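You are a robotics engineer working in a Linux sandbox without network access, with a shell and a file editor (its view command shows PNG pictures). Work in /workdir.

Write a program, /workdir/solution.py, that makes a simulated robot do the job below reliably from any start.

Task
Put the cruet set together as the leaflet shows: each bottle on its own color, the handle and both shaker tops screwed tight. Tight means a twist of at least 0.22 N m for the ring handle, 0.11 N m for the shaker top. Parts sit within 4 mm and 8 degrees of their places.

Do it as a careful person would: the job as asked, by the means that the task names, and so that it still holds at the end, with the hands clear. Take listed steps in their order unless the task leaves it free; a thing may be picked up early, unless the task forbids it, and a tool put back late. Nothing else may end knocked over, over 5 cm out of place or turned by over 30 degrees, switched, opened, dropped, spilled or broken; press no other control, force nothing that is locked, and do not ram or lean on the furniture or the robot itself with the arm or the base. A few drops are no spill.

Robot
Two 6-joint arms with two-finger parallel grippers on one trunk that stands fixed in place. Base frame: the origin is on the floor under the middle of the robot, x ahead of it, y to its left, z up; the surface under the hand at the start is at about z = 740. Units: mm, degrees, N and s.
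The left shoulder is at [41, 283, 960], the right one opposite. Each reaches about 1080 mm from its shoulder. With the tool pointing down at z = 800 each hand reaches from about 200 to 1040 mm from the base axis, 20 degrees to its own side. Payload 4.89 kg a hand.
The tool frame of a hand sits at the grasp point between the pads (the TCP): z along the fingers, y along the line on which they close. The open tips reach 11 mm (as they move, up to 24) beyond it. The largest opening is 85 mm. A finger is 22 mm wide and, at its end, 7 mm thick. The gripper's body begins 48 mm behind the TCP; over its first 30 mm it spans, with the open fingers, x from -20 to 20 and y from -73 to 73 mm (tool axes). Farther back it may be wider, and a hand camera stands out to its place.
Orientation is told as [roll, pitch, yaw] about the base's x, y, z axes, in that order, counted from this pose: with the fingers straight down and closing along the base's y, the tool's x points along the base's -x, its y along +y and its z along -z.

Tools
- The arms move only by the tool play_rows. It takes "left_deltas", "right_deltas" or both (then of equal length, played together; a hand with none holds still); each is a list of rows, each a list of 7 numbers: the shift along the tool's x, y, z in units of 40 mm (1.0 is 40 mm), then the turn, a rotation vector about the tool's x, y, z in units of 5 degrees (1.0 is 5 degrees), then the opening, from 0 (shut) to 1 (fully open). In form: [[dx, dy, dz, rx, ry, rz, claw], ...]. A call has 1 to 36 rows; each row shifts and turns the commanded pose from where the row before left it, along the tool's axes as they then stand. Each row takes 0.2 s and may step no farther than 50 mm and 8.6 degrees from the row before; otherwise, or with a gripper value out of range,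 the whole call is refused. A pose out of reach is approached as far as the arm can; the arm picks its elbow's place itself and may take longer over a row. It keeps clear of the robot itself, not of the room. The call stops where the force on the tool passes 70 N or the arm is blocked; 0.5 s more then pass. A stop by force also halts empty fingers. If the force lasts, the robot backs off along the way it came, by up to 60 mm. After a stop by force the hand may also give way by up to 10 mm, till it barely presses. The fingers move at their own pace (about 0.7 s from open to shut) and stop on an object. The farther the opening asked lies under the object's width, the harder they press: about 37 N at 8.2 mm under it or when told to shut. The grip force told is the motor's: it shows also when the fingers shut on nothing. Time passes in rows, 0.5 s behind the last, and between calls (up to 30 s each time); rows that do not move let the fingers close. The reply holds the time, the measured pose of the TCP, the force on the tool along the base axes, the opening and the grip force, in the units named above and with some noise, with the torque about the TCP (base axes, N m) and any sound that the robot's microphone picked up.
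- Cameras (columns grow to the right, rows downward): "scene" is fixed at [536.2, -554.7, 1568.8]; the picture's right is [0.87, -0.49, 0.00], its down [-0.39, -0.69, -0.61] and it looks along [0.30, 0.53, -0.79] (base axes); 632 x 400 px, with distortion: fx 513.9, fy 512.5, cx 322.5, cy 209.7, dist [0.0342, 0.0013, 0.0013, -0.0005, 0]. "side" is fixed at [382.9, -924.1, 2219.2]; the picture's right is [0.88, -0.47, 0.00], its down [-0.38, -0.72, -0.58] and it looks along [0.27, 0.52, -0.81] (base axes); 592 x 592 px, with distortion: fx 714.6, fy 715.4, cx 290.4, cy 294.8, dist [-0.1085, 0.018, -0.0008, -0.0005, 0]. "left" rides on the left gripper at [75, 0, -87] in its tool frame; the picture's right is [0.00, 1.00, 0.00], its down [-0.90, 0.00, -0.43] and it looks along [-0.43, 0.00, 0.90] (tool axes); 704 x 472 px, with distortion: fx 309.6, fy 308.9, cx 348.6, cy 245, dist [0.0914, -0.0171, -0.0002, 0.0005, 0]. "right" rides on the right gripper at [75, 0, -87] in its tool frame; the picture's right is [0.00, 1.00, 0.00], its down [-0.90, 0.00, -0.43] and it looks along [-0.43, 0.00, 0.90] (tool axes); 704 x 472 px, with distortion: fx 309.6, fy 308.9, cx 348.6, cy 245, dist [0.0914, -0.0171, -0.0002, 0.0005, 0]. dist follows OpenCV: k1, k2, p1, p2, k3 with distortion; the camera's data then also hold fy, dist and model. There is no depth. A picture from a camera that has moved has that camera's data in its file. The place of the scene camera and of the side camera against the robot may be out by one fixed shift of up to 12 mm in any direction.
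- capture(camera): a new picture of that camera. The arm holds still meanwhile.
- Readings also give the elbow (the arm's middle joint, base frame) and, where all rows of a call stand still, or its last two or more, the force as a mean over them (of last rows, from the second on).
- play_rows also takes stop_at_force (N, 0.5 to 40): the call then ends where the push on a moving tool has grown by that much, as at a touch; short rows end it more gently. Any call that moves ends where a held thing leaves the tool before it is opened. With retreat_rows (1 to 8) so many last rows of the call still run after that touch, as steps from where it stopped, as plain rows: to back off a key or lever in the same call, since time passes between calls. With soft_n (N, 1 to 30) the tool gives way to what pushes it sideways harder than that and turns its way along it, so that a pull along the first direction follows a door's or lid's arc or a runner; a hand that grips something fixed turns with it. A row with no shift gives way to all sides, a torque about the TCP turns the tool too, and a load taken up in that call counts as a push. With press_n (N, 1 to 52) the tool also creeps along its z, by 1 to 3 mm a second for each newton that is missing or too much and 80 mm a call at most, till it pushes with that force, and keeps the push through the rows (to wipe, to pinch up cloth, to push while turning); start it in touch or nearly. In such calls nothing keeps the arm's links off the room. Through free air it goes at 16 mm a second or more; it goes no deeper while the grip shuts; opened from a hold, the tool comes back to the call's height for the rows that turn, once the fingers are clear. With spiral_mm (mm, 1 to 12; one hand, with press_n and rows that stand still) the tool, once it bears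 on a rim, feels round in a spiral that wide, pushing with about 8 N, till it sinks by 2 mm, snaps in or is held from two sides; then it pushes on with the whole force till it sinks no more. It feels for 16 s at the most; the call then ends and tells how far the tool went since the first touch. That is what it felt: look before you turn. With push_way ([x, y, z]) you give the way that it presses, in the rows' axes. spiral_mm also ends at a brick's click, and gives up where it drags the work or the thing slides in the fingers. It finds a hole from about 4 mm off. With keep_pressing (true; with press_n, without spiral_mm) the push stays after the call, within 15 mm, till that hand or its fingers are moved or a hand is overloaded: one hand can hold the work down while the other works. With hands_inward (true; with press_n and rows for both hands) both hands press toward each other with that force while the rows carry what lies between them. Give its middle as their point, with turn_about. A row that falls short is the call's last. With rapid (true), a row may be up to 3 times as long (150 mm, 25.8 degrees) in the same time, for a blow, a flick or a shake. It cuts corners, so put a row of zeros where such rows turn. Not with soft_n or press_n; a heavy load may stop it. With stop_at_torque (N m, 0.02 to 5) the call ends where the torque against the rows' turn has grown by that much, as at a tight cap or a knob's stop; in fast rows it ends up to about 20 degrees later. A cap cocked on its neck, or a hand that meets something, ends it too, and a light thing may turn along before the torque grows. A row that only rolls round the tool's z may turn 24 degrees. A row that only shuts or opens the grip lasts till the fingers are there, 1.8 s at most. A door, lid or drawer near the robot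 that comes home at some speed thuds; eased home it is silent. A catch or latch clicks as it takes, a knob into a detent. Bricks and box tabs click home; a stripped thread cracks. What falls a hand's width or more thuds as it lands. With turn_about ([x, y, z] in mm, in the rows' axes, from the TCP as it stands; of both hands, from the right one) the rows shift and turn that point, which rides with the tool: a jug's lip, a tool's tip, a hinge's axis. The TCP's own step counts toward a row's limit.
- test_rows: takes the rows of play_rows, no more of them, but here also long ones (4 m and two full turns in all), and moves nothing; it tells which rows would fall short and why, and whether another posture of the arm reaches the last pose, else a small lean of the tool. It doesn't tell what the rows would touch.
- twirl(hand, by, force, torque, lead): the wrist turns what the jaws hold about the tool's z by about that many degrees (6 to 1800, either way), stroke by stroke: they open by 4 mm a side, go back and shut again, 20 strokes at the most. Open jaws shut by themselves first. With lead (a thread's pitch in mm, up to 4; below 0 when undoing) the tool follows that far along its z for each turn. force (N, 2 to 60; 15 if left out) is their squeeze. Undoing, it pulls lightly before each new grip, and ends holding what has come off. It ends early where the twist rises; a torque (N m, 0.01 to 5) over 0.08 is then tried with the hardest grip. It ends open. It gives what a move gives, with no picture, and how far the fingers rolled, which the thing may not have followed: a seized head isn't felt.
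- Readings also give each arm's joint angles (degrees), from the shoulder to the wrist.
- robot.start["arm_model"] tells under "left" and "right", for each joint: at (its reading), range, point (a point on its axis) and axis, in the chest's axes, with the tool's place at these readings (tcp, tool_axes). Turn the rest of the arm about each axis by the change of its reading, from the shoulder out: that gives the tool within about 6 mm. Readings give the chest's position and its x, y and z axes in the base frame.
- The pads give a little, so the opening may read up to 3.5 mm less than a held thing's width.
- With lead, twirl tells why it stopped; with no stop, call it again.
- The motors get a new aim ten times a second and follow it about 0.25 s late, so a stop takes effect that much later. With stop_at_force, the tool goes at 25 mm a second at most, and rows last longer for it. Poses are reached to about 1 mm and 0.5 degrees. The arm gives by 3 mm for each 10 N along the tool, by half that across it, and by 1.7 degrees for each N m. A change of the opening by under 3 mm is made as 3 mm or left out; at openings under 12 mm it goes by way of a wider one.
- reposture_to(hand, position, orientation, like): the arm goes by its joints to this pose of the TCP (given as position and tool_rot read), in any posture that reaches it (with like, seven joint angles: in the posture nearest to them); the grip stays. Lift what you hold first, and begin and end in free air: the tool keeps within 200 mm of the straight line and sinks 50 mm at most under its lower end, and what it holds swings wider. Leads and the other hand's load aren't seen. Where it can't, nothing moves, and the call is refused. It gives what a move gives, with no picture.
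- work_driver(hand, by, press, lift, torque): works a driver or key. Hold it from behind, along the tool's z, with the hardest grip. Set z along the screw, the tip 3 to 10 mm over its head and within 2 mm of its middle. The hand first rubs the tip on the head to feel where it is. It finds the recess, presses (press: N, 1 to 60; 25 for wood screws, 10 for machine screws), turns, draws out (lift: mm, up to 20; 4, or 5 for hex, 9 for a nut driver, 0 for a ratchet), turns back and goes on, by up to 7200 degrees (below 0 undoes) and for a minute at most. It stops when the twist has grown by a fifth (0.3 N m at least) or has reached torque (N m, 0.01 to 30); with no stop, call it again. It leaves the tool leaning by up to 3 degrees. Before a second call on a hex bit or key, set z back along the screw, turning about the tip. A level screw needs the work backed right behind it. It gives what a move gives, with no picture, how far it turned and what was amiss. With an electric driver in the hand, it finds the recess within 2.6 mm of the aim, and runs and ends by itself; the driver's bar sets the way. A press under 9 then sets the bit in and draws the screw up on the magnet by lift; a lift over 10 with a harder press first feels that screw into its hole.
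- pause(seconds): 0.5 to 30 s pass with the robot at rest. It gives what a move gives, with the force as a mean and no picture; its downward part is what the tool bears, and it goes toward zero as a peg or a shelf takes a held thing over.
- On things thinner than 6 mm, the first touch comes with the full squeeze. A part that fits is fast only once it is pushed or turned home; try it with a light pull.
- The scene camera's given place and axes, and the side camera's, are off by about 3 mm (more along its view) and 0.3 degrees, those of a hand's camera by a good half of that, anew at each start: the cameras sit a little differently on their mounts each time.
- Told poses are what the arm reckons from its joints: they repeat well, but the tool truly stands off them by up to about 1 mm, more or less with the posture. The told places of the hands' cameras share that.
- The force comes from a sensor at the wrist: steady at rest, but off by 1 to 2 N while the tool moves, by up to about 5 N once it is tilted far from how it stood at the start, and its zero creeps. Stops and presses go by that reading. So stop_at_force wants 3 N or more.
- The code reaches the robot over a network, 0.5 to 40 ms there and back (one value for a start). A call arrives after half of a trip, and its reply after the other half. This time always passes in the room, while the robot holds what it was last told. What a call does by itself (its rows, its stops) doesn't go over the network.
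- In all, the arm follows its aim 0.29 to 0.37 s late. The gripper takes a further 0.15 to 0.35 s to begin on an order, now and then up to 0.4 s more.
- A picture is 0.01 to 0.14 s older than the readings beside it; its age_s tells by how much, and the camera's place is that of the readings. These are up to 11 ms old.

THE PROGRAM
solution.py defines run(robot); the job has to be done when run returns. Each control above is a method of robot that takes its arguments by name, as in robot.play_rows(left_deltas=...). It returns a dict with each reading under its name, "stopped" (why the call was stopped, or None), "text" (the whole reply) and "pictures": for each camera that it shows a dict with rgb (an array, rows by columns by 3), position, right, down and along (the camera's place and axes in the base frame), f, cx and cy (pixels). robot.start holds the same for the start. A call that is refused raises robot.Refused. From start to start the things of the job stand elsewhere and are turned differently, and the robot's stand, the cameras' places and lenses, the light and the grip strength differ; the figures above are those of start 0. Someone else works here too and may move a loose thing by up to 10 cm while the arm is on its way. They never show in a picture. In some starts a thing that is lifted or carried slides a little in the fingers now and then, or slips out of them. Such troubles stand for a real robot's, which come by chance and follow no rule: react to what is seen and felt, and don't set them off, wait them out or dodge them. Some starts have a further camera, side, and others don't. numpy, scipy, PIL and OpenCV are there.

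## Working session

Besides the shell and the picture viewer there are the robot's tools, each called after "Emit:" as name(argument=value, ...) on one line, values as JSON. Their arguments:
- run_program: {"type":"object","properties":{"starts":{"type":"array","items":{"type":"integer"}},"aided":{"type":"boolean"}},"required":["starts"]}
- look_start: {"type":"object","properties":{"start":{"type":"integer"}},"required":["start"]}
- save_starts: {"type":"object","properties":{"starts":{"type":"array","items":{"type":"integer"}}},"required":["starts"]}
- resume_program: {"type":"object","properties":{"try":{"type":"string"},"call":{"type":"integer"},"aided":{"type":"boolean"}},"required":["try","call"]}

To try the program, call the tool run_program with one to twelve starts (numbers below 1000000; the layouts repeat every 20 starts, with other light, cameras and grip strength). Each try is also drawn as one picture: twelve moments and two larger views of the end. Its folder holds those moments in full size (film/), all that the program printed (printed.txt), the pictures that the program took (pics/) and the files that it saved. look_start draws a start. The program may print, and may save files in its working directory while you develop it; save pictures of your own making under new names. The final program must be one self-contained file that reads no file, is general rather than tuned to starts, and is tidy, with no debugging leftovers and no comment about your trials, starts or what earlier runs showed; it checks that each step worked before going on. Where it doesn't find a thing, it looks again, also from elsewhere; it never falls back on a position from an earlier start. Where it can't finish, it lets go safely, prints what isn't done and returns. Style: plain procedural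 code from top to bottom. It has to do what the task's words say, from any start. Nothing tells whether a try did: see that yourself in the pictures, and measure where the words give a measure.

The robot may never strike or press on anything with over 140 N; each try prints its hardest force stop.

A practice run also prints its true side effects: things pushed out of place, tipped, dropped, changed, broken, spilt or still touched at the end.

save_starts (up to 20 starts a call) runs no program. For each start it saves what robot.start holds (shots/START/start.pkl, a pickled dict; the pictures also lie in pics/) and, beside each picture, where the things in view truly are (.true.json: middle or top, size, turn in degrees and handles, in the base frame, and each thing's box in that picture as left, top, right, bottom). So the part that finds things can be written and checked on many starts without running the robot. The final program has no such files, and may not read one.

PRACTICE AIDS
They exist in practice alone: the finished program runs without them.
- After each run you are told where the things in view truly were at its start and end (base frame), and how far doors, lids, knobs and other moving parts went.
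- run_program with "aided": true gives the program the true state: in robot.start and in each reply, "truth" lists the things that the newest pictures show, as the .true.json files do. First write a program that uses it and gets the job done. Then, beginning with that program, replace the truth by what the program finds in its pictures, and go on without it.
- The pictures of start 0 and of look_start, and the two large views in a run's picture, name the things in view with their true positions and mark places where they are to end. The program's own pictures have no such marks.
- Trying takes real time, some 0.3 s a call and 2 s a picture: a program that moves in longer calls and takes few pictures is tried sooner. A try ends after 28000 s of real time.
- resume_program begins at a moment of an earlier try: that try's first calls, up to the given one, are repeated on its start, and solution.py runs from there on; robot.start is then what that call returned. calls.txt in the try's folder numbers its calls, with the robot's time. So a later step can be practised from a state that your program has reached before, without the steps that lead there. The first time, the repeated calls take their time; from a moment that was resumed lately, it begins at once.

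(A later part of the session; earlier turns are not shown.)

```bash
cd /workdir; cat src/c3_look.py src/d_handling.py
```

```text
# ---------------------------------------------------------------- looking

SEARCH_ORDER = ("oil", "pepper", "vinegar", "base", "frame", "salt", "holder", "handle",
                "top1", "top2", "stopper1", "stopper2")
# The share of a part's edges that have to match for it to count as seen.
SEEN = {**dict.fromkeys(PARTS, 0.22), "base": 0.3, "frame": 0.4, "handle": 0.16, "stand": 0.27}
STATIONS = (((580, 440), (850, 440), (850, 150), (580, 150)), ((700, 560), (880, 300), (880, 0), (680, 60)))


def survey():
    """Look over the whole table with both hands, from more places if need be, and find all that is loose."""
    views = []
    for stations in STATIONS:
        for hand, side in HANDS.items():
            use(hand)
            claw[hand] = 85.0
            for x, y in stations:
                travel(hand, raised(hand, shift(x, side * y, TABLE + 280) @ turn(0, -5, 0) @ DOWN, 0))
                views.append(snap(hand))
            if hand not in table:
                learn_table_colour(views[-len(stations):])
        for name in set(place) - set(stand()):
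            del place[name]
        for name in SEARCH_ORDER:
            pose = None if name in fitted else locate(views, WHOLE_TABLE, name)
            if pose is not None:
                note(name, pose)
        chart_table(views)
        if set(PARTS) <= set(place) - set(missed):
            break


def lose(name, spot):
    """Note that a part isn't where it was thought to be. A stand with parts in it is still kept clear of."""
    missed[name] = np.clip(spot[:2], np.add(WHOLE_TABLE[0], 100), np.subtract(WHOLE_TABLE[1], 100))
    if name != "base" or not fitted:
        place.pop(name, None)


def find(name):
    """Make sure that a part's pose is known: look round where it went missing, then over the whole table."""
    if name in missed:
        spot, hand, views = missed[name], link["hand"], []
        claw[hand] = 85.0
        for spin in (-70, 0, 70):
            tool = raised(hand, tool_pose(hand, np.r_[spot, TABLE + 200], DOWN[:3, 2], spin), 0)
            if room(hand, tool, 85, obstacles()) > 15:
                travel(hand, tool)
                views.append(snap(hand))
        pose = locate(views, (spot - 180, spot + 180), name) if views else None
        if pose is not None:
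            note(name, pose)
    if name in missed or name not in place:
        survey()
    return name in place and name not in missed


def calibrate(hand):
    """Find how the hand's camera really sits, from pictures of the base with the wrist turned four ways."""
    use(hand)
    link["hand"], claw[hand], views = hand, 85.0, []
    for spin, height in ((-135, 150), (-45, 105), (45, 150), (135, 105)):
        tool = tool_pose(hand, place["base"][:3, 3] + [0, 0, height], DOWN[:3, 2], spin)
        travel(hand, raised(hand, tool, 0))
        views.append(snap(hand))
        if refine(views[-1:], "base", place["base"], [4, 4, 2.5, 0.3, 0.3, 3])[1] < SEEN["base"]:
            lose("base", place["base"][:3, 3])
            return False
    base, _ = confirm(views, "base", place["base"])

    def poses_at(numbers, view):
        return (base @ shift(*numbers[:2], 0) @ turn(0, 0, numbers[2]),
                view["told"] @ shift(*numbers[3:6]) @ turn(*numbers[6:]))

    numbers, _ = fit_edges(views, "base", poses_at, [1.5, 1.5, 1, 1.5, 1.5, 2, 0.25, 0.25, 0.25], (2, 1, 0.7, 0.7))
    mount[hand] = shift(*numbers[3:6]) @ turn(*numbers[6:])
    base = poses_at(numbers, views[0])[0]
    note("base", max((base @ turn(0, 0, yaw) for yaw in SQUARE_ON), key=lambda pose: pads_match(views, pose)))
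    return all(refine([view], "base", base, [0.3, 0.3, 0, 0, 0, 0.3])[1] > SEEN["base"] for view in views)


def pads_match(views, base):
    """How well the colours in the base's pockets agree with this pose of it."""
    pad = np.c_[np.mgrid[-12:13:6, -12:13:6].reshape(2, -1).T, np.full(25, POCKET_FLOOR)]
    return sum(sample(likeness(view, COLOURS[name]), project(view, camera_of(view), apply(base, pad + (*at, 0)))).mean()
               for view in views for name, at in POCKETS.items())


def look_at(hand, name):
    """Correct the pose of a part on the table from where the hand is. False if it isn't there."""
    pose, share = refine([snap(hand)], name, place[name], [3, 3, 2.5 if name == "base" else 0, 0, 0, 4])
    if share > SEEN[name]:
        pose[2, 3] = place[name][2, 3]
        note(name, pose)
    else:
        lose(name, place[name][:3, 3])
    return share > SEEN[name]


def look_in_hand(view, grasp):
    """Correct the grasp by how the part really sits between the pads."""
    name, tool = grasp["name"], view["tool"]
    pose = tool @ inverse(grasp["hold"])
    spreads = [0.8, 0.3, 2.5, 0.3, 1.5, 2 if name == "frame" else 0.3]
    seen, share = refine([view], name, pose, spreads, pose @ grasp["axes"])
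    place[name] = seen if share > SEEN[name] / 2 else pose
    grasp["hold"] = inverse(place[name]) @ tool


def look_at_stand(view, bottle=None):
    """Correct the poses of the stand and of a bottle in it. False if the stand isn't there."""
    upper = "frame" if "frame" in fitted else "base"
    pose, share = refine([view], upper, place[upper], [2.5, 2.5, 0.5, 0, 0, 2.5])
    if share < SEEN["stand"]:
        return False
    note("base", pose @ inverse(place[upper]) @ place["base"])
    if upper == "frame":
        place["base"], _ = refine([view], "base", place["base"], [0.3, 0.3, 0, 0, 0, 0.6])
    if bottle:
        neck = place[bottle] @ shift(0, 0, HEIGHTS[bottle])
        place[bottle], _ = refine([view], bottle, place[bottle], [1.2, 1.2, 0, 0.3, 0.3, 2], neck)
    return True


# ---------------------------------------------------------------- picking up and putting down

# kind: height of the grip on the part, lowest height for the finger tips, how far the tips
# may pass the gripped point, the part's width there, and the directions in which the jaws may close
ANY_WAY = range(0, 360, 15)
GRIPS = {"base": (61, 51.5, 9.5, 10.2, SQUARE_ON), "frame": (14, 5.5, 8.5, 25, ANY_WAY),
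         "handle": (70, 50, 20, 8, (0, 180)), "socket": (11, 1.5, 9, 24, ANY_WAY),
         "pepper": (57, 46, 11, 36, SQUARE_ON), "salt": (57, 46, 11, 36, SQUARE_ON),
         "vinegar": (69, 56, 13, 36, SQUARE_ON), "oil": (69, 56, 13, 36, SQUARE_ON),
         "top": (12, 1.5, 6, 29, ANY_WAY), "stopper": (30, 16, 7.4, 21, ANY_WAY)}
STAND_OFF = 85


def grip_depth(pose, pad, lowest, width):
    """How far the tips can pass the gripped point, given in the pose of the pads on the part."""
    tool = pose @ pad
    floor = pose[2, 3] + lowest if lean(pose) < 30 else TABLE + 1.5
    if tool[2, 2] > -0.6:
        return -1
    return (tool[2, 3] - floor - 11 * abs(tool[2, 0]) - (width / 2 + 7) * abs(tool[2, 1])) / -tool[2, 2]


def strain(hand, tool):
    """A cost for slanted, far or wound-up poses."""
    far = np.linalg.norm(tool[:2, 3] - shoulder_of(hand)[:2])
    return 0.12 * (180 - lean(tool)) + 0.004 * far + 0.006 * abs(spin_of(hand, tool))


def crowding(hand, tool, width, points):
    """A cost for coming close to other things on the way in or out along the fingers."""
    least = min(room(hand, tool @ shift(0, 0, -back), width, points) for back in (0, 25, 50))
    if least < 2 or table_room(tool, width) < 0:
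        return math.inf
    return max(0, 14 - least) ** 2 / 12


def plan_grasp(name, goals, pose=None, square=False, sweep=0):
    """The best way to take a part from its pose to one of the goals, or None.

    With square, the fingers lie along its axis; with sweep, they can roll that far either way at the goal."""
    pose = place[name] if pose is None else pose
    height, lowest, deepest, width, ways = GRIPS["socket" if name == "handle" and lean(pose) > 30 else kind_of(name)]
    in_stand = goals[0][2, 3] > TABLE + 10 and lean(goals[0]) < 10
    floors = TABLE, goals[0][2, 3] + max(lowest, height - deepest) - 3 if in_stand else TABLE
    points = obstacles(name)
    near = [np.r_[points[:1], points[(np.linalg.norm(points[:, :2] - at[:2, 3], axis=1) < 420)
                                     & (points[:, 2] > floor)]] for at, floor in zip((pose, goals[0]), floors)]
    options = []
    for way in ways:
        axes = shift(0, 0, height) @ turn(0, 0, way)
        for slant in (0,) if square else range(-136, 137, 8):
            for aside in (0, -6, 6) if name in BOTTLES and abs(slant) < 10 else (0,):
                pad = axes @ turn(0, slant, 0) @ DOWN @ shift(aside, 0, 0)
                depth = min(grip_depth(pose, pad, lowest, width), deepest)
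                for hand in HANDS:
                    tool = pose @ pad @ shift(0, 0, depth - tip_reach(width))
                    if depth > 0.5 and reachable(hand, tool, tool @ shift(0, 0, -STAND_OFF), shift(0, 0, 30) @ tool):
                        cost = strain(hand, tool) + 0.1 * abs(aside) + (hand != link["hand"])
                        options.append((cost, hand, axes, pad, depth, tool))
    best = {"cost": math.inf}
    for cost, hand, axes, pad, depth, tool in sorted(options, key=lambda option: option[0]):
        if cost + 2 > best["cost"]:
            break
        squeeze, margin = min((crowding(hand, tool, width + m, near[0]) + (20 - m) / 3, m) for m in (20, 10))
        for goal in goals:
            reach = min(depth, grip_depth(goal, pad, lowest, width))
            hold = pad @ shift(0, 0, reach - tip_reach(width))
            end = goal @ hold
            total = cost + squeeze + strain(hand, end) + max(0, 3 - reach)
            ends = [end @ turn(0, 0, sweep), end @ turn(0, 0, -sweep)] if sweep else [end]
            above = shift(0, 0, 100 if in_stand else 60) @ end, end @ shift(0, 0, -STAND_OFF)
            if reach > 0.5 and total < best["cost"] and reachable(hand, *ends, *above):
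                total += max(crowding(hand, end, width + 8, near[1]) for end in ends)
                if total < best["cost"]:
                    best = {"cost": total, "hand": hand, "name": name, "hold": hold, "axes": axes, "goal": goal,
                            "width": width, "open": width + margin}
    return best if "hand" in best else None


def holding(grasp):
    return abs(reading(grasp["hand"], "gripper_width") - grasp["width"] + 0.8) < 3.5 and claw[grasp["hand"]] == 0


def pick_up(grasp):
    """Look at the part from close by, grip it and lift it. False if that didn't work."""
    hand, name, hold = grasp["hand"], grasp["name"], grasp["hold"]
    use(hand)
    link["hand"], claw[hand], expected = hand, grasp["open"], place[name]
    travel(hand, expected @ hold @ shift(0, 0, -STAND_OFF))
    if not look_at(hand, name):
        return False
    tool = place[name] @ hold
    if gap(expected, place[name]) > 6 or angle(expected, place[name]) > 8 or not reachable(hand, tool):
        return False
    settle(hand, tool @ shift(0, 0, 30 - STAND_OFF))
    if not move(hand, tool, stride=10, stop_at_force=8):
        settle(hand, tool)
        jaws(hand, 0)
        if holding(grasp) and not rise(hand, 22, stride=8) and holding(grasp):
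            return True
    let_go(grasp, grasp["open"])
    lose(name, place[name][:3, 3])
    return False


def let_go(grasp, width):
    """Open the jaws and draw back along the fingers."""
    hand = grasp["hand"]
    jaws(hand, width)
    move(hand, raised(hand, aim[hand] @ shift(0, 0, -STAND_OFF), 0), stride=20)


def carry(grasp, above):
    """Bring the held part over its goal. False if it was lost or stopped on the way."""
    hand, name = grasp["hand"], grasp["name"]
    stopped = travel(hand, shift(0, 0, above) @ grasp["goal"] @ grasp["hold"], (name, inverse(grasp["hold"])))
    return not stopped and holding(grasp)


def touch_down(grasp, goal, above, force):
    """Lower the part from above a goal till it touches. Returns how high it then is over the goal."""
    hand, tool = grasp["hand"], goal @ grasp["hold"]
    if not settle(hand, shift(0, 0, above) @ tool):
        move(hand, shift(0, 0, -8) @ tool, stride=4, stop_at_force=force)
    return measured(hand)[2, 3] - tool[2, 3]


def put_down(grasp):
    """Set the held part on the table at its goal, or elsewhere if something is in the way there."""
    hand, name, done = grasp["hand"], grasp["name"], False
    for _ in range(3):
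        if holding(grasp) and carry(grasp, 25):
            look_in_hand(snap(hand), grasp)
            done = touch_down(grasp, grasp["goal"], 14, 8 if name == "base" else 3) < 6 and holding(grasp)
        if done or not holding(grasp):
            break
        table["clutter"] = np.r_[table["clutter"], [grasp["goal"][:3, 3] * [1, 1, 0] + [0, 0, TABLE + 10]]]
        rise(hand, 30)
        aim_at_table(grasp)
    if done:
        note(name, grasp["goal"])
    else:
        lose(name, aim[hand][:3, 3])
    let_go(grasp, grasp["width"] + 14)
    return done


def aim_at_table(grasp):
    """Change the goal to a free spot near the hand."""
    spot = free_spot(grasp["name"], {grasp["hand"]: 720}, aim[grasp["hand"]][:2, 3])
    goal = grasp["goal"].copy()
    goal[:2, 3] = spot
    goal[2, 3] += TABLE - cloud_of(grasp["name"], goal)[:, 2].min()
    grasp["goal"] = goal


def free_spot(name, within, near):
    """A place on the table for a part, with room round it, that the hands in within reach from straight above."""
    spots = np.mgrid[540:860:10.0, -560:561:10.0].reshape(2, -1).T
    points = obstacles(name)
    size = np.linalg.norm(MODELS[kind_of(name)]["cloud"][:, :2], axis=1).max()
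    space = cKDTree(points[:, :2]).query(spots)[0] - size
    tall = cKDTree(points[(points[:, 2] > TABLE + 45) | (points[:, 2] == 0), :2]).query(spots)[0] - size
    far = np.max([np.linalg.norm(spots - shoulder_of(hand)[:2], axis=1) - reach
                  for hand, reach in within.items()], axis=0)
    columns, rows = cell_of(spots)
    cost = (np.linalg.norm(spots - near, axis=1) / 100 + np.maximum(0, far) / 10
            + np.maximum(0, 45 - space) / 4 + np.maximum(0, 85 - tall) / 15
            + 100 * (space < 8) + 100 * (table["margin"][rows, columns] < size + 15))
    return spots[np.argmin(cost)]


def nearest_hands(name):
    return sorted(HANDS, key=lambda hand: np.linalg.norm(place[name][:3, 3] - shoulder_of(hand)))


def spot_goals(name, hand, rest):
    spot = free_spot(name, {hand: 780, nearest_hands("base")[0]: 720}, place[name][:2, 3])
    return [shift(*spot, TABLE) @ turn(0, 0, yaw) @ rest for yaw in range(0, 360, 30)]


def set_out(name):
    """Stand a part up within easy reach, or else lay it there so that it can be stood up next."""
    rests = rest_poses(name)
    for hand in nearest_hands(name):
        standing = spot_goals(name, hand, rests[0])
        grasp = plan_grasp(name, standing)
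        if not grasp and rests[1:]:
            lying = [goal for goal in spot_goals(name, hand, rests[1]) if plan_grasp(name, standing, goal)]
            grasp = lying and plan_grasp(name, lying)
        if grasp:
            return pick_up(grasp) and put_down(grasp)
    lose(name, place[name][:3, 3])
    return False
```

```bash
cd /workdir; cat src/e_steps.py src/x_dev.py
```

```text
# ---------------------------------------------------------------- putting a part in its seat

# kind: height over the seat for looking, height just over the rim, height under which it has gone in,
# the push that ends the way down, and the step by which it feels about for the opening
ENTRIES = {"frame": (45, 40, 2.5, 6, 0.7), "handle": (40, 19, 8, 4, 0.8),
           **dict.fromkeys(BOTTLES, (58, 48, 2.2, 7, 1.2)),
           "top": (55, 18, 8, 4, 1.2), "stopper": (55, 20, 12.3, 4, 0.7)}
HANDLE_TWIST, TOP_TWIST = 0.22, 0.11


def seat_of(name, on):
    """Where a part belongs; on names the bottle that a top or stopper goes on."""
    seat = place["base"].copy()
    if on:
        seat[:3, 3] = apply(place[on], np.array([0, 0, HEIGHTS[on] - (CORK if "stopper" in name else 12)]))
    elif name in BOTTLES:
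        frame = place["frame"] @ shift(0, 0, -FRAME_SEAT)
        frame = min((frame @ turn(0, 0, yaw) for yaw in SQUARE_ON), key=lambda pose: angle(pose, seat))
        seat = blend(link["hand"], seat, frame, 0.5) @ shift(*POCKETS[name], POCKET_FLOOR)
    else:
        seat = seat @ shift(0, 0, FRAME_SEAT if name == "frame" else HANDLE_SEAT)
    return seat


def plan_fitting(name, on):
    """A grasp that takes a standing part straight to its seat, or None."""
    if lean(place[name]) > 30:
        return None
    seat, kind = seat_of(name, on), kind_of(name)
    x, y, _ = apply(inverse(seat), place["base"][:3, 3])
    yaws = SQUARE_ON if name in BOTTLES + ("frame",) else np.add(ANY_WAY, math.degrees(math.atan2(y, x)))
    return plan_grasp(name, [seat @ turn(0, 0, yaw) for yaw in yaws],
                      square=kind in ("handle", "top", "stopper"), sweep=20 if kind == "top" else 0)


def take_aim(grasp, on):
    """From over the seat, see both the part in the fingers and the seat. False if the stand isn't there."""
    view, before = snap(grasp["hand"]), seat_of(grasp["name"], on)
    look_in_hand(view, grasp)
    if not look_at_stand(view, on):
        lose("base", place["base"][:3, 3])
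        return False
    grasp["goal"] = seat_of(grasp["name"], on) @ inverse(before) @ grasp["goal"]
    return True


def insert(grasp, on):
    """Lower the part into its seat. While it lands too high, lift it, look again and try a little aside."""
    hand = grasp["hand"]
    look, rim, entered, force, step = ENTRIES[kind_of(grasp["name"])]
    twists = (2, -2) if grasp["name"] in BOTTLES + ("frame",) else ()
    rounds = [[(0, 0, 0)], [(0, 0, 0)] + [(0, 0, yaw) for yaw in twists]]
    rounds += [[(r * step * math.cos(a), r * step * math.sin(a), 0) for a in np.arange(6 * r) * np.pi / (3 * r)]
               for r in (1, 2)]
    if not carry(grasp, look):
        return False
    for offsets in rounds:
        if not take_aim(grasp, on):
            return False
        for x, y, yaw in offsets:
            goal = grasp["goal"] @ shift(x, y, 0) @ turn(0, 0, yaw)
            height = touch_down(grasp, goal, rim, force)
            if not holding(grasp):
                return False
            if height < entered:
                grasp["goal"] = goal
                return True
            rise(hand, rim - height, stride=8)
        rise(hand, look - rim, stride=15)
    return False


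def twist_of(hand):
    """The twist that the tool exerts, clockwise from above."""
    play(hand, [aim[hand]] * 2)
    return -float(measured(hand)[:3, 2] @ reading(hand, "torque"))


def roll(hand, degrees, pitch=0.0, **options):
    """Turn the tool about its own axis, clockwise from above, and follow a thread's pitch."""
    count = math.ceil(abs(degrees) / (6 if options else 20))
    step = turn(0, 0, degrees / count) @ shift(0, 0, pitch * degrees / count / 360)
    return play(hand, [aim[hand] @ np.linalg.matrix_power(step, i + 1) for i in range(count)], **options)


def screw(grasp, stroke, last, opening, pitch, needed):
    """Screw the held part down in strokes that end at the wrist angle last. True once it bears the needed twist.

    It runs down quickly till the twist rises, and is then tightened in small steps with a margin."""
    hand, twists = grasp["hand"], []
    idle = twist_of(hand)
    for _ in range(math.ceil(360 * (7 / pitch + 1) / stroke)):
        left = spin_of(hand, aim[hand]) - last
        if twists or (left > 1 and roll(hand, left, pitch, stop_at_torque=0.08)):
            while holding(grasp) and spin_of(hand, aim[hand]) - 2.5 > last:
                roll(hand, 2.5)
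                twists.append(twist_of(hand) - idle)
                if twists[-1] > needed + 0.13 or len(twists) > 28:
                    return max(twists) > 1.3 * needed
            twists = twists if max(twists, default=0) > 0.09 else []
        if not holding(grasp):
            return False
        jaws(hand, opening)
        roll(hand, -stroke)
        jaws(hand, 0)
    return False


def tighten_handle(grasp, on):
    return screw(grasp, 180, -90, 60, 1, HANDLE_TWIST)


def tighten_top(grasp, on):
    """Screw a top tight, in strokes as long as the things round it allow."""
    hand, opening = grasp["hand"], grasp["width"] + 8
    points, tool, free = obstacles(grasp["name"], on), shift(0, 0, -4) @ aim[hand], []
    for way in (1, -1):
        rolled = [tool @ turn(0, 0, way * degrees) for degrees in range(15, 46, 3)]
        clear = [reachable(hand, pose) and room(hand, pose, opening, points) > 3.5 for pose in rolled]
        free.append(12 + 3 * np.cumprod(clear).sum())
    return screw(grasp, sum(free), spin_of(hand, tool) - free[0], opening, 2, TOP_TWIST)


def press_stopper(grasp, on):
    """Start the stopper in the neck, then press it home with the shut finger tips."""
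    hand, tool = grasp["hand"], grasp["goal"] @ grasp["hold"]
    move(hand, shift(0, 0, -6) @ tool, stride=2, stop_at_force=14)
    jaws(hand, grasp["width"] + 8)
    dome = tool.copy()
    dome[:3, 3] = apply(grasp["goal"], np.array([0, 0, 41 + tip_reach(0)]))
    move(hand, shift(0, 0, 18) @ dome, stride=15)
    jaws(hand, 0)
    move(hand, shift(0, 0, -20) @ dome, stride=2, stop_at_force=38)
    if measured(hand)[2, 3] > dome[2, 3] + 1.5:
        play(hand, [aim[hand]] * 10, press_n=50)
    height = measured(hand)[2, 3] - dome[2, 3]
    rise(hand, 20)
    return abs(height) < 3


def sits(hand, name, on):
    """See whether a part that was let go is in its seat; if it doesn't show, look again with the wrist turned."""
    for _ in range(2):
        view = snap(hand)
        if look_at_stand(view, on):
            pose, share = refine([view], name, place[name], [0.8, 0.8, 1, 0.7, 0.7, 2])
            if share > SEEN[name] and gap(pose, seat_of(name, on)) < 4 and lean(pose) < 8:
                place[name] = shift(*(pose - place[name])[:2, 3], 0) @ place[name] if on else pose
                return True
        spin = spin_of(hand, aim[hand])
        travel(hand, raised(hand, tool_pose(hand, aim[hand][:3, 3], DOWN[:3, 2], spin - 90 * np.sign(spin)), TABLE + 200))
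    return False


def fit(name, on=None, fasten=None):
    """Take a part, put it in its seat and fasten it; begin again wherever it is moved, dropped or won't go in."""
    for _ in range(10):
        if not (find("base") and find(name)):
            return False
        grasp = plan_fitting(name, on)
        if not grasp:
            set_out(name)
        elif pick_up(grasp):
            hand = grasp["hand"]
            if not insert(grasp, on):
                aim_at_table(grasp)
                if put_down(grasp):
                    lose(name, place[name][:3, 3])
                continue
            fast = fasten(grasp, on) if fasten else True
            place[name] = measured(hand) @ inverse(grasp["hold"])
            place[name][:3, 3] = grasp["goal"][:3, 3]
            fitted.append(name)
            let_go(grasp, grasp["width"] + 8)
            if sits(hand, name, on):
                return fast
            fitted.remove(name)
            lose(name, place[name][:3, 3])
    return False


# ---------------------------------------------------------------- the leaflet's steps

def set_base():
    """Have the base where both hands reach it from straight above, with room round it."""
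    spot = free_spot("base", dict.fromkeys(HANDS, 770), place["base"][:2, 3])
    if np.linalg.norm(spot - place["base"][:2, 3]) < 25:
        return True
    grasp = plan_grasp("base", [shift(*spot, TABLE) @ turn(0, 0, yaw) for yaw in ANY_WAY])
    return grasp is None or (pick_up(grasp) and put_down(grasp))


def prepare():
    survey()
    return any(find("base") and set_base() and all(map(calibrate, HANDS)) for _ in range(5))


STEPS = [("setting out the base", prepare),
         ("the frame on the post", fit, "frame"),
         ("the ring handle screwed tight", fit, "handle", None, tighten_handle),
         *[(f"the {name} bottle on its {COLOURS[name]} field", fit, name) for name in BOTTLES],
         ("the salt shaker's top screwed tight", fit, "top1", "salt", tighten_top),
         ("the pepper shaker's top screwed tight", fit, "top2", "pepper", tighten_top),
         ("the oil cruet's stopper", fit, "stopper1", "oil", press_stopper),
         ("the vinegar cruet's stopper", fit, "stopper2", "vinegar", press_stopper)]


def run(robot):
    link.update(robot=robot, reading=robot.start, hand="left")
    for hand in HANDS:
        aim[hand], claw[hand] = measured(hand), 85.0
    undone = list(STEPS)
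    while undone and undone[0][1](*undone[0][2:]):
        del undone[0]
    for hand in HANDS:
        park(hand)
    print("Not done: " + "; ".join(step[0] for step in undone) if undone else "The cruet set is together.")


import builtins, pickle, sys, time, traceback
NAMES={'cruet stand base':'base','bottle frame':'frame','oil cruet':'oil','vinegar cruet':'vinegar','salt shaker':'salt','pepper shaker':'pepper','ring handle':'handle','shaker top':'top','cruet stopper':'stopper','stopper holder':'holder'}
D={'n':0,'truth':[]}
def log(*a):
    with open('log.txt','a') as f: builtins.print(f"{link['reading']['clock']:.0f}",*a,file=f)
def tpose(t): return shift(*t['centre'])@turn(0,0,t['yaw'])@turn(t['tilt'],0,0)@shift(0,0,-t['size'][2]/2)
def R(v,n=1): return np.round(v,n).tolist()
def err(name,P):
    ts=[tpose(t) for t in D['truth'] if NAMES.get(t['name'])==kind_of(name)]
    if P is None or not ts: return ''
    T=min(ts,key=lambda T:gap(T,P))
    return f"err{R((P-T)[:3,3])} lean {lean(P):.0f}/{lean(T):.0f}"
def snap(hand):
    play(hand,[aim[hand]])
    r=link['robot'].capture(camera=hand); D['n']+=1; D['truth']=r.get('truth') or []
    tag=sys._getframe(1).f_code.co_name
    pickle.dump((r['pictures'][hand],{k:v for k,v in link['reading'].items() if k not in('pictures','arm_model')},D['truth'],dict(hand=hand,place=dict(place),fitted=list(fitted),extra=D.get('grasp'),mount=dict(mount),table=dict((h,table.get(h)) for h in HANDS))),open(f"p{D['n']:03d}_{tag}.pkl",'wb'))
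    return make_view(hand,r['pictures'][hand])
_play=play
def play(hand,poses,**o):
    st=_play(hand,poses,**o); r=link['reading']
    snd=[l[:80] for l in r['text'].split('\n') if 'sound' in l or 'hear' in l or 'short' in l]
    if (st and (not o or 'left the' in st)) or snd: log('  !!',hand,st and st[:70],snd,reading(hand,'position'),reading(hand,'gripper_width'))
    return st
def wrap(fn,show):
    def w(*a,**k):
        if a and isinstance(a[0],dict) and 'hold' in a[0]: D['grasp']=dict(a[0])
        t=time.process_time(); r=fn(*a,**k); t=time.process_time()-t
        s=show(r,*a)
        if s is not None: log(fn.__name__,s,f"cpu{t:.0f}" if t>4 else '')
        return r
    return w
_refine=refine
def refine(views,name,pose,spreads,axes=None):
    P,sh=_refine(views,name,pose,spreads,axes); who=sys._getframe(1).f_code.co_name
    if who in('look_at','look_in_hand','look_at_stand','sits','calibrate'):
        c=MODELS[kind_of(name)]['cloud'].mean(axis=0)
        log('    ',who,f"p{D['n']}",name,f"{sh:.2f}",'d',R(apply(P,c)-apply(pose,c)),R(turn_of(P@inverse(pose))),err(name,P))
    return P,sh
def show_locate(r,views,area,name):
    L=sorted(link.pop('log',[]),key=lambda x:-x[2]*x[3])[:3]
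    return f"{name} {None if r is None else R(r[:3,3],0)} {err(name,r)} "+' '.join(f"{l}:{s:.2f}*{sh:.2f}" for n,l,s,sh,P in L)
locate=wrap(locate,show_locate)
pick_up=wrap(pick_up,lambda r,g:(g['name'],g['hand'],bool(r),'tilt',round(180-lean(aim[g['hand']])),'cost',round(float(g['cost']),1),'w',reading(g['hand'],'gripper_width')))
put_down=wrap(put_down,lambda r,g:(g['name'],bool(r),R(g['goal'][:3,3],0),round(lean(g['goal']))))
touch_down=wrap(touch_down,lambda r,g,*a:(g['name'],round(float(r),1),reading(g['hand'],'ft_force')))
insert=wrap(insert,lambda r,g,*a:(g['name'],r))
TW=[]
twist_of=wrap(twist_of,lambda r,*a:TW.append(round(r,2)))
def show_screw(r,g,stroke,*a):
    s=(g['name'],bool(r),'stroke',float(stroke),list(TW)); TW.clear(); return s
screw=wrap(screw,show_screw)
sits=wrap(sits,lambda r,h,n,o:(n,r))
lose=wrap(lose,lambda r,n,s:(n,R(s,0)))
set_out=wrap(set_out,lambda r,n:(n,bool(r)))
calibrate=wrap(calibrate,lambda r,h:(h,r,R(mount[h][:3,3]),R(turn_of(mount[h]),2)))
plan_fitting=wrap(plan_fitting,lambda r,n,o:None if r else (n,'none'))
_run=run
def run(robot):
    try: _run(robot)
    except Exception: log(traceback.format_exc()); raise
    log('END',fitted)
```

```bash
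cd /workdir; cat /tmp/s8.py; cat dev/rp.py; ls runs | tail -20; ls runs/018_start21 | head -80; cat runs/018_start21/log.txt | tail -60
```

```text
import sys; sys.path.insert(0,'/workdir/dev')
from rp import *
import vt
vs=[pic('018_start21',n) for n in range(1,9)]; restore(pic('018_start21',9)); chart_table(vs)
vs=[pic('018_start21',n) for n in (28,29,30)]; print([os.path.basename(v['file']) for v in vs]); restore(vs[0])
P=locate(vs,(np.array([480,-236]),np.array([840,124])),'pepper'); note('pepper',P); print(P)
for hand in HANDS:
    st=spot_goals('pepper',hand,np.eye(4)); print(hand,st[0][:3,3])
pts=obstacles('pepper')
for way in SQUARE_ON:
  for slant in range(-136,137,8):
    pad=shift(0,0,57)@turn(0,0,way)@turn(0,slant,0)@DOWN
    d=grip_depth(P,pad,46,36); d2=grip_depth(st[0],pad,46,36)
    if d>0.5 and d2>0.5:
        tool=P@pad@shift(0,0,min(d,11)-tip_reach(36))
        print(way,slant,round(d,1),round(d2,1),[(h,reachable(h,tool),round(spin_of(h,tool)),round(room(h,tool,46,pts),1),round(table_room(tool,46),1)) for h in HANDS])
mont([draw(v,[('pepper',P)],size=400,pad=120) for v in vs],3,'m1.png')
"""replay helpers: full source with saved pictures"""
import os,sys; os.environ['SRC']='a_shapes.py b_motion.py c1_fit.py c2_find.py c3_look.py d_handling.py e_steps.py'
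from vt import *
def restore(v):
    ex=v['ex']; place.clear(); place.update(ex['place']); fitted[:]=ex['fitted']; mount.update(ex['mount']); table.update({h:t for h,t in ex['table'].items() if t is not None}); link['hand']=ex['hand']
def pic(run,n): return load(glob.glob(f'/workdir/runs/{run}/p{n:03d}_*.pkl')[0])
014_start0
015_start1
015_start10
015_start11
015_start12
015_start2
015_start3
015_start4
015_start5
015_start6
015_start7
015_start8
015_start9
016_start7
017_start23
017_start24
018_start21
018_start23
018_start24
018_start30
calls.txt
film
film.png
log.txt
p001_survey.pkl
p002_survey.pkl
p003_survey.pkl
p004_survey.pkl
p005_survey.pkl
p006_survey.pkl
p007_survey.pkl
p008_survey.pkl
p009_look_at.pkl
p010_put_down.pkl
p011_calibrate.pkl
p012_calibrate.pkl
p013_calibrate.pkl
p014_calibrate.pkl
p015_calibrate.pkl
p016_calibrate.pkl
p017_calibrate.pkl
p018_calibrate.pkl
p019_look_at.pkl
p020_take_aim.pkl
p021_sits.pkl
p022_look_at.pkl
p023_put_down.pkl
p024_look_at.pkl
p025_take_aim.pkl
p026_sits.pkl
p027_look_at.pkl
p028_find.pkl
p029_find.pkl
p030_find.pkl
p031_find.pkl
p032_find.pkl
p033_find.pkl
p034_find.pkl
p035_find.pkl
p036_find.pkl
p037_find.pkl
p038_find.pkl
p039_find.pkl
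p040_find.pkl
p041_find.pkl
p042_find.pkl
p043_find.pkl
p044_find.pkl
p045_find.pkl
p046_find.pkl
p047_find.pkl
p048_find.pkl
p049_find.pkl
p050_find.pkl
p051_find.pkl
p052_find.pkl
p053_find.pkl
p054_find.pkl
pics
printed.txt
solution.py
205 pick_up ('handle', 'left', True, 'tilt', 49, 'cost', 18.8, 'w', 24.2) 
212      look_in_hand p23 handle 0.29 d [-0.0, 0.0, -0.3] [0.1, -0.1, -0.0] err[1.0, 3.0, 0.5] lean 0/3
216 touch_down ('handle', 0.1, [1.4, -0.9, -1.0]) 
220 put_down ('handle', True, [630.0, 290.0, 740.0], 0) 
220 set_out ('handle', True) 
225      look_at p24 handle 0.39 d [0.2, 0.3, 0.0] [0.0, 0.0, 0.8] err[0.2, 0.3, 0.0] lean 0/0
239 pick_up ('handle', 'left', True, 'tilt', 0, 'cost', 5.3, 'w', 7.4) 
243      look_in_hand p25 handle 0.47 d [0.6, -0.2, -0.2] [-0.4, -0.7, -0.0] err[1.5, 0.8, -0.9] lean 1/1
243      look_at_stand p25 frame 0.56 d [-0.2, 0.5, 0.0] [0.0, 0.0, -0.4] err[-0.1, -0.2, -0.4] lean 0/0
243      look_at_stand p25 base 0.52 d [-0.3, -0.1, 0.0] [-0.0, 0.0, 0.1] err[1.0, -0.1, 0.1] lean 0/0
249 touch_down ('handle', 3.1, [-1.1, -0.4, -0.6]) 
249 insert ('handle', True) 
400 screw ('handle', True, 'stroke', 180.0, [-0.02, 0.09, 0.13, 0.16, 0.22, 0.27, 0.35]) 
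404      look_at_stand p26 frame 0.52 d [-0.3, -0.2, 0.3] [0.0, 0.0, -0.2] err[-0.4, -0.5, 1.0] lean 0/0
404      look_at_stand p26 base 0.48 d [0.1, 0.0, 0.0] [-0.0, -0.0, 0.0] err[-0.2, -0.4, 0.4] lean 0/0
404      sits p26 handle 0.45 d [0.3, 0.2, 0.1] [-0.1, 0.1, 0.4] err[-0.1, -0.2, 0.5] lean 0/0
404 sits ('handle', True) 
408      look_at p27 pepper 0.48 d [0.5, 1.0, 0.0] [0.0, 0.0, -1.6] err[0.5, -0.5, 0.0] lean 0/0
423 pick_up ('pepper', 'left', True, 'tilt', 8, 'cost', 8.8, 'w', 35.9) 
424   !! left stopped in row 5 (left hand): the held thing left the tool; the comman [] [662.4, -56.0, 923.9] 3.5
424 insert ('pepper', False) 
424 lose ('pepper', [662.0, -56.0, 924.0]) 
428 put_down ('pepper', False, [720.0, 130.0, 740.0], 0) 
439 locate pepper [698.0, -49.0, 758.0] err[-32.5, -43.5, 0.0] lean 90/90 90:0.72*0.47 90:0.70*0.28 0:0.37*0.12 
439 plan_fitting ('pepper', 'none') 
439 lose ('pepper', [698.0, -49.0, 758.0]) 
439 set_out ('pepper', False) cpu14
467 locate pepper [698.0, -49.0, 758.0] err[-32.7, -43.5, 0.0] lean 90/90 90:0.79*0.42 90:0.74*0.27 0:0.44*0.14 
467 plan_fitting ('pepper', 'none') 
467 lose ('pepper', [698.0, -49.0, 758.0]) 
467 set_out ('pepper', False) cpu14
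496 locate pepper [698.0, -49.0, 758.0] err[-32.7, -43.5, 0.0] lean 90/90 90:0.78*0.42 90:0.74*0.27 0:0.43*0.16 
496 plan_fitting ('pepper', 'none') 
496 lose ('pepper', [698.0, -49.0, 758.0]) 
496 set_out ('pepper', False) cpu13
524 locate pepper [698.0, -49.0, 758.0] err[-32.7, -43.6, -0.0] lean 90/90 90:0.78*0.41 90:0.74*0.27 0:0.43*0.15 
524 plan_fitting ('pepper', 'none') 
524 lose ('pepper', [698.0, -49.0, 758.0]) 
524 set_out ('pepper', False) cpu13
552 locate pepper [698.0, -49.0, 758.0] err[-32.6, -43.4, 0.0] lean 90/90 90:0.78*0.42 90:0.74*0.27 0:0.43*0.15 
552 plan_fitting ('pepper', 'none') 
552 lose ('pepper', [698.0, -49.0, 758.0]) 
552 set_out ('pepper', False) cpu14
581 locate pepper [698.0, -49.0, 758.0] err[-32.4, -43.4, 0.0] lean 90/90 90:0.78*0.40 90:0.74*0.27 0:0.43*0.14 
581 plan_fitting ('pepper', 'none') 
581 lose ('pepper', [698.0, -49.0, 758.0]) 
581 set_out ('pepper', False) cpu14
609 locate pepper [698.0, -49.0, 758.0] err[-32.6, -43.6, 0.0] lean 90/90 90:0.78*0.38 90:0.74*0.26 0:0.43*0.14 
609 plan_fitting ('pepper', 'none') 
609 lose ('pepper', [698.0, -49.0, 758.0]) 
609 set_out ('pepper', False) cpu12
636 locate pepper [698.0, -49.0, 758.0] err[-32.7, -43.4, -0.0] lean 90/90 90:0.78*0.42 90:0.74*0.26 0:0.43*0.17 
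636 plan_fitting ('pepper', 'none') 
636 lose ('pepper', [698.0, -49.0, 758.0]) 
636 set_out ('pepper', False) cpu12
662 locate pepper [698.0, -49.0, 758.0] err[-32.5, -43.5, 0.0] lean 90/90 90:0.78*0.40 90:0.74*0.26 0:0.43*0.15 
662 plan_fitting ('pepper', 'none') 
662 lose ('pepper', [698.0, -49.0, 758.0]) 
662 set_out ('pepper', False) cpu12
679 END ['frame', 'handle']
```

```bash
cd /workdir; cat dev/vt.py; cat dev/lint.py; ls dev; ls start0 start0/pics
```

```text
import sys,glob,pickle,time,os,re
src=''.join(open('/workdir/src/'+f).read() for f in os.environ.get('SRC','a_shapes.py b_motion.py c1_fit.py').split())
exec(compile(src,'src','exec'))
from mont import mont
np.set_printoptions(suppress=True,precision=2,linewidth=200)
NAMES={'cruet stand base':'base','bottle frame':'frame','oil cruet':'oil','vinegar cruet':'vinegar','salt shaker':'salt','pepper shaker':'pepper','ring handle':'handle','shaker top':'top','cruet stopper':'stopper','stopper holder':'holder'}
def tpose(t):
    T=shift(*t['centre'])@turn(0,0,t['yaw'])@turn(t['tilt'],0,0)@shift(0,0,-t['size'][2]/2)
    if t['tilt']==0 and abs(T[2,3]-740)<1: T[2,3]=740
    return T
def load(f):
    pic,rd,tr,ex=pickle.load(open(f,'rb')); link['reading']=rd
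    v=make_view(ex['hand'],pic); v['truth']=tr; v['ex']=ex; v['file']=f
    return v
def settruth(v):
    place.clear()
    for t in v['truth']:
        k=NAMES.get(t['name'])
        if k:
            if k in('top','stopper'): k+='2' if k+'1' in place else '1'
            place[k]=tpose(t)
def files(run,pat): return sorted(glob.glob(f'/workdir/runs/{run}/p*{pat}*.pkl'))
def draw(v,items,sc=5,pad=12,size=None,raw=False):
    cam=camera_of(v); P=np.vstack([project(v,cam,cloud_of(n,T)) for n,T in items])
    lo=np.maximum(P.min(0)-pad,0).astype(int); hi=np.minimum(P.max(0)+pad,[703,471]).astype(int)
    if size: sc=size/max(hi-lo)
    im=np.clip(v['rgb'][lo[1]:hi[1],lo[0]:hi[0],::-1],0,255).astype(np.uint8)
    im=cv2.resize(im,None,fx=sc,fy=sc,interpolation=cv2.INTER_CUBIC)
    if not raw:
      for n,T in items:
        pts,nr,w=outline_of(v,n,T)
        for q in (project(v,cam,apply(T,pts))-lo+.5)*sc-.5: cv2.circle(im,(int(round(q[0]*8)),int(round(q[1]*8))),10,(255,0,255),-1,cv2.LINE_AA,3)
    return im
def calib(run,hand):
    vs=[v for v in map(load,files(run,'calib')) if v['hand']==hand]
    settruth(vs[-1]); B=place['base']
    mount[hand]=np.eye(4)
    def at(x,v): return B@shift(x[0],x[1],0)@turn(0,0,x[2]), v['told']@shift(*x[3:6])@turn(*x[6:9])
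    x,sh=fit_edges(vs,'base',at,[1,1,1,1.5,1.5,2,.25,.25,.25],(2,1,.7,.7))
    mount[hand]=shift(*x[3:6])@turn(*x[6:9])
    return vs,x,sh,at(x,vs[0])[0]
def mounts(run):
    f=f'/tmp/mount_{run}.pkl'
    if os.path.exists(f): mount.update(pickle.load(open(f,'rb'))); return
    for h in HANDS: calib(run,h)
    pickle.dump(dict(mount),open(f,'wb'))
def target(v):
    """name in place (after settruth) of the part that this picture is about, and the expected pose"""
    tag=os.path.basename(v['file'])[:-4].split('_'); nm=tag[2]; settruth(v)
    E=v['tool']@inverse(v['ex']['extra']['hold']) if tag[1]=='held' else v['ex']['place'][nm]
    if tag[1]=='held':
        L=inverse(v['tool'])@E; z=-L[:3,3]@L[:3,2]; L=shift(0,-(L[:3,3]+z*L[:3,2])[1],0)@L; E=v['tool']@L
    c=[n for n in place if kind_of(n)==kind_of(nm)]
    if not c: return None,None
    n=min(c,key=lambda n:gap(place[n],E))
    return (n,E) if gap(place[n],E)<9 else (None,None)
def fitone(v):
    n,E=target(v)
    if n is None: return None
    tag=os.path.basename(v['file'])[:-4].split('_')[1]; rnd=kind_of(n) in('top','stopper')
    if tag=='held':
        ax=v['tool']@shift(0,0,12)
        T,sh=refine([v],n,E,[1,.5,2.5,.5,2,2 if n=='frame' else 0 if rnd else .5],ax)
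    elif tag=='after': E=place[n]; T,sh=refine([v],n,E,[1,1,.5,1,1,0 if rnd else 2])
    else: T,sh=refine([v],n,E,[2,2,0,0,0,0 if rnd else 2])
    return n,E,T,sh
import ast,builtins,sys,dis,types
src=open('/workdir/solution.py').read(); g={}; exec(src,g)
used=set()
def walk(c):
    for i in dis.get_instructions(c):
        if i.opname in('LOAD_GLOBAL','LOAD_NAME'):
            used.add(i.argval)
            if i.argval not in g and not hasattr(builtins,i.argval): print('undefined',i.argval,c.co_name)
    for k in c.co_consts:
        if isinstance(k,types.CodeType): walk(k)
walk(compile(src,'s','exec'))
print('unused',[n for n in g if n not in used and not n.startswith('__') and n!='run'])
print('long',[i+1 for i,l in enumerate(src.split('\n')) if len(l)>120][:30])
build.sh
dims.json
dims.py
dt.py
explore1.py
explore10.py
explore2.py
explore3.py
explore4.py
explore5.py
explore6.py
explore7.py
explore8.py
explore9.py
lib0.py
lib1.py
lint.py
m1.png
m2.png
mont.py
plantest.py
rp.py
viz.py
vt.py
start0:
pics

start0/pics:
000_left.json
000_left.png
000_right.json
000_right.png
000_scene.json
000_scene.png
000_side.json
000_side.png
```

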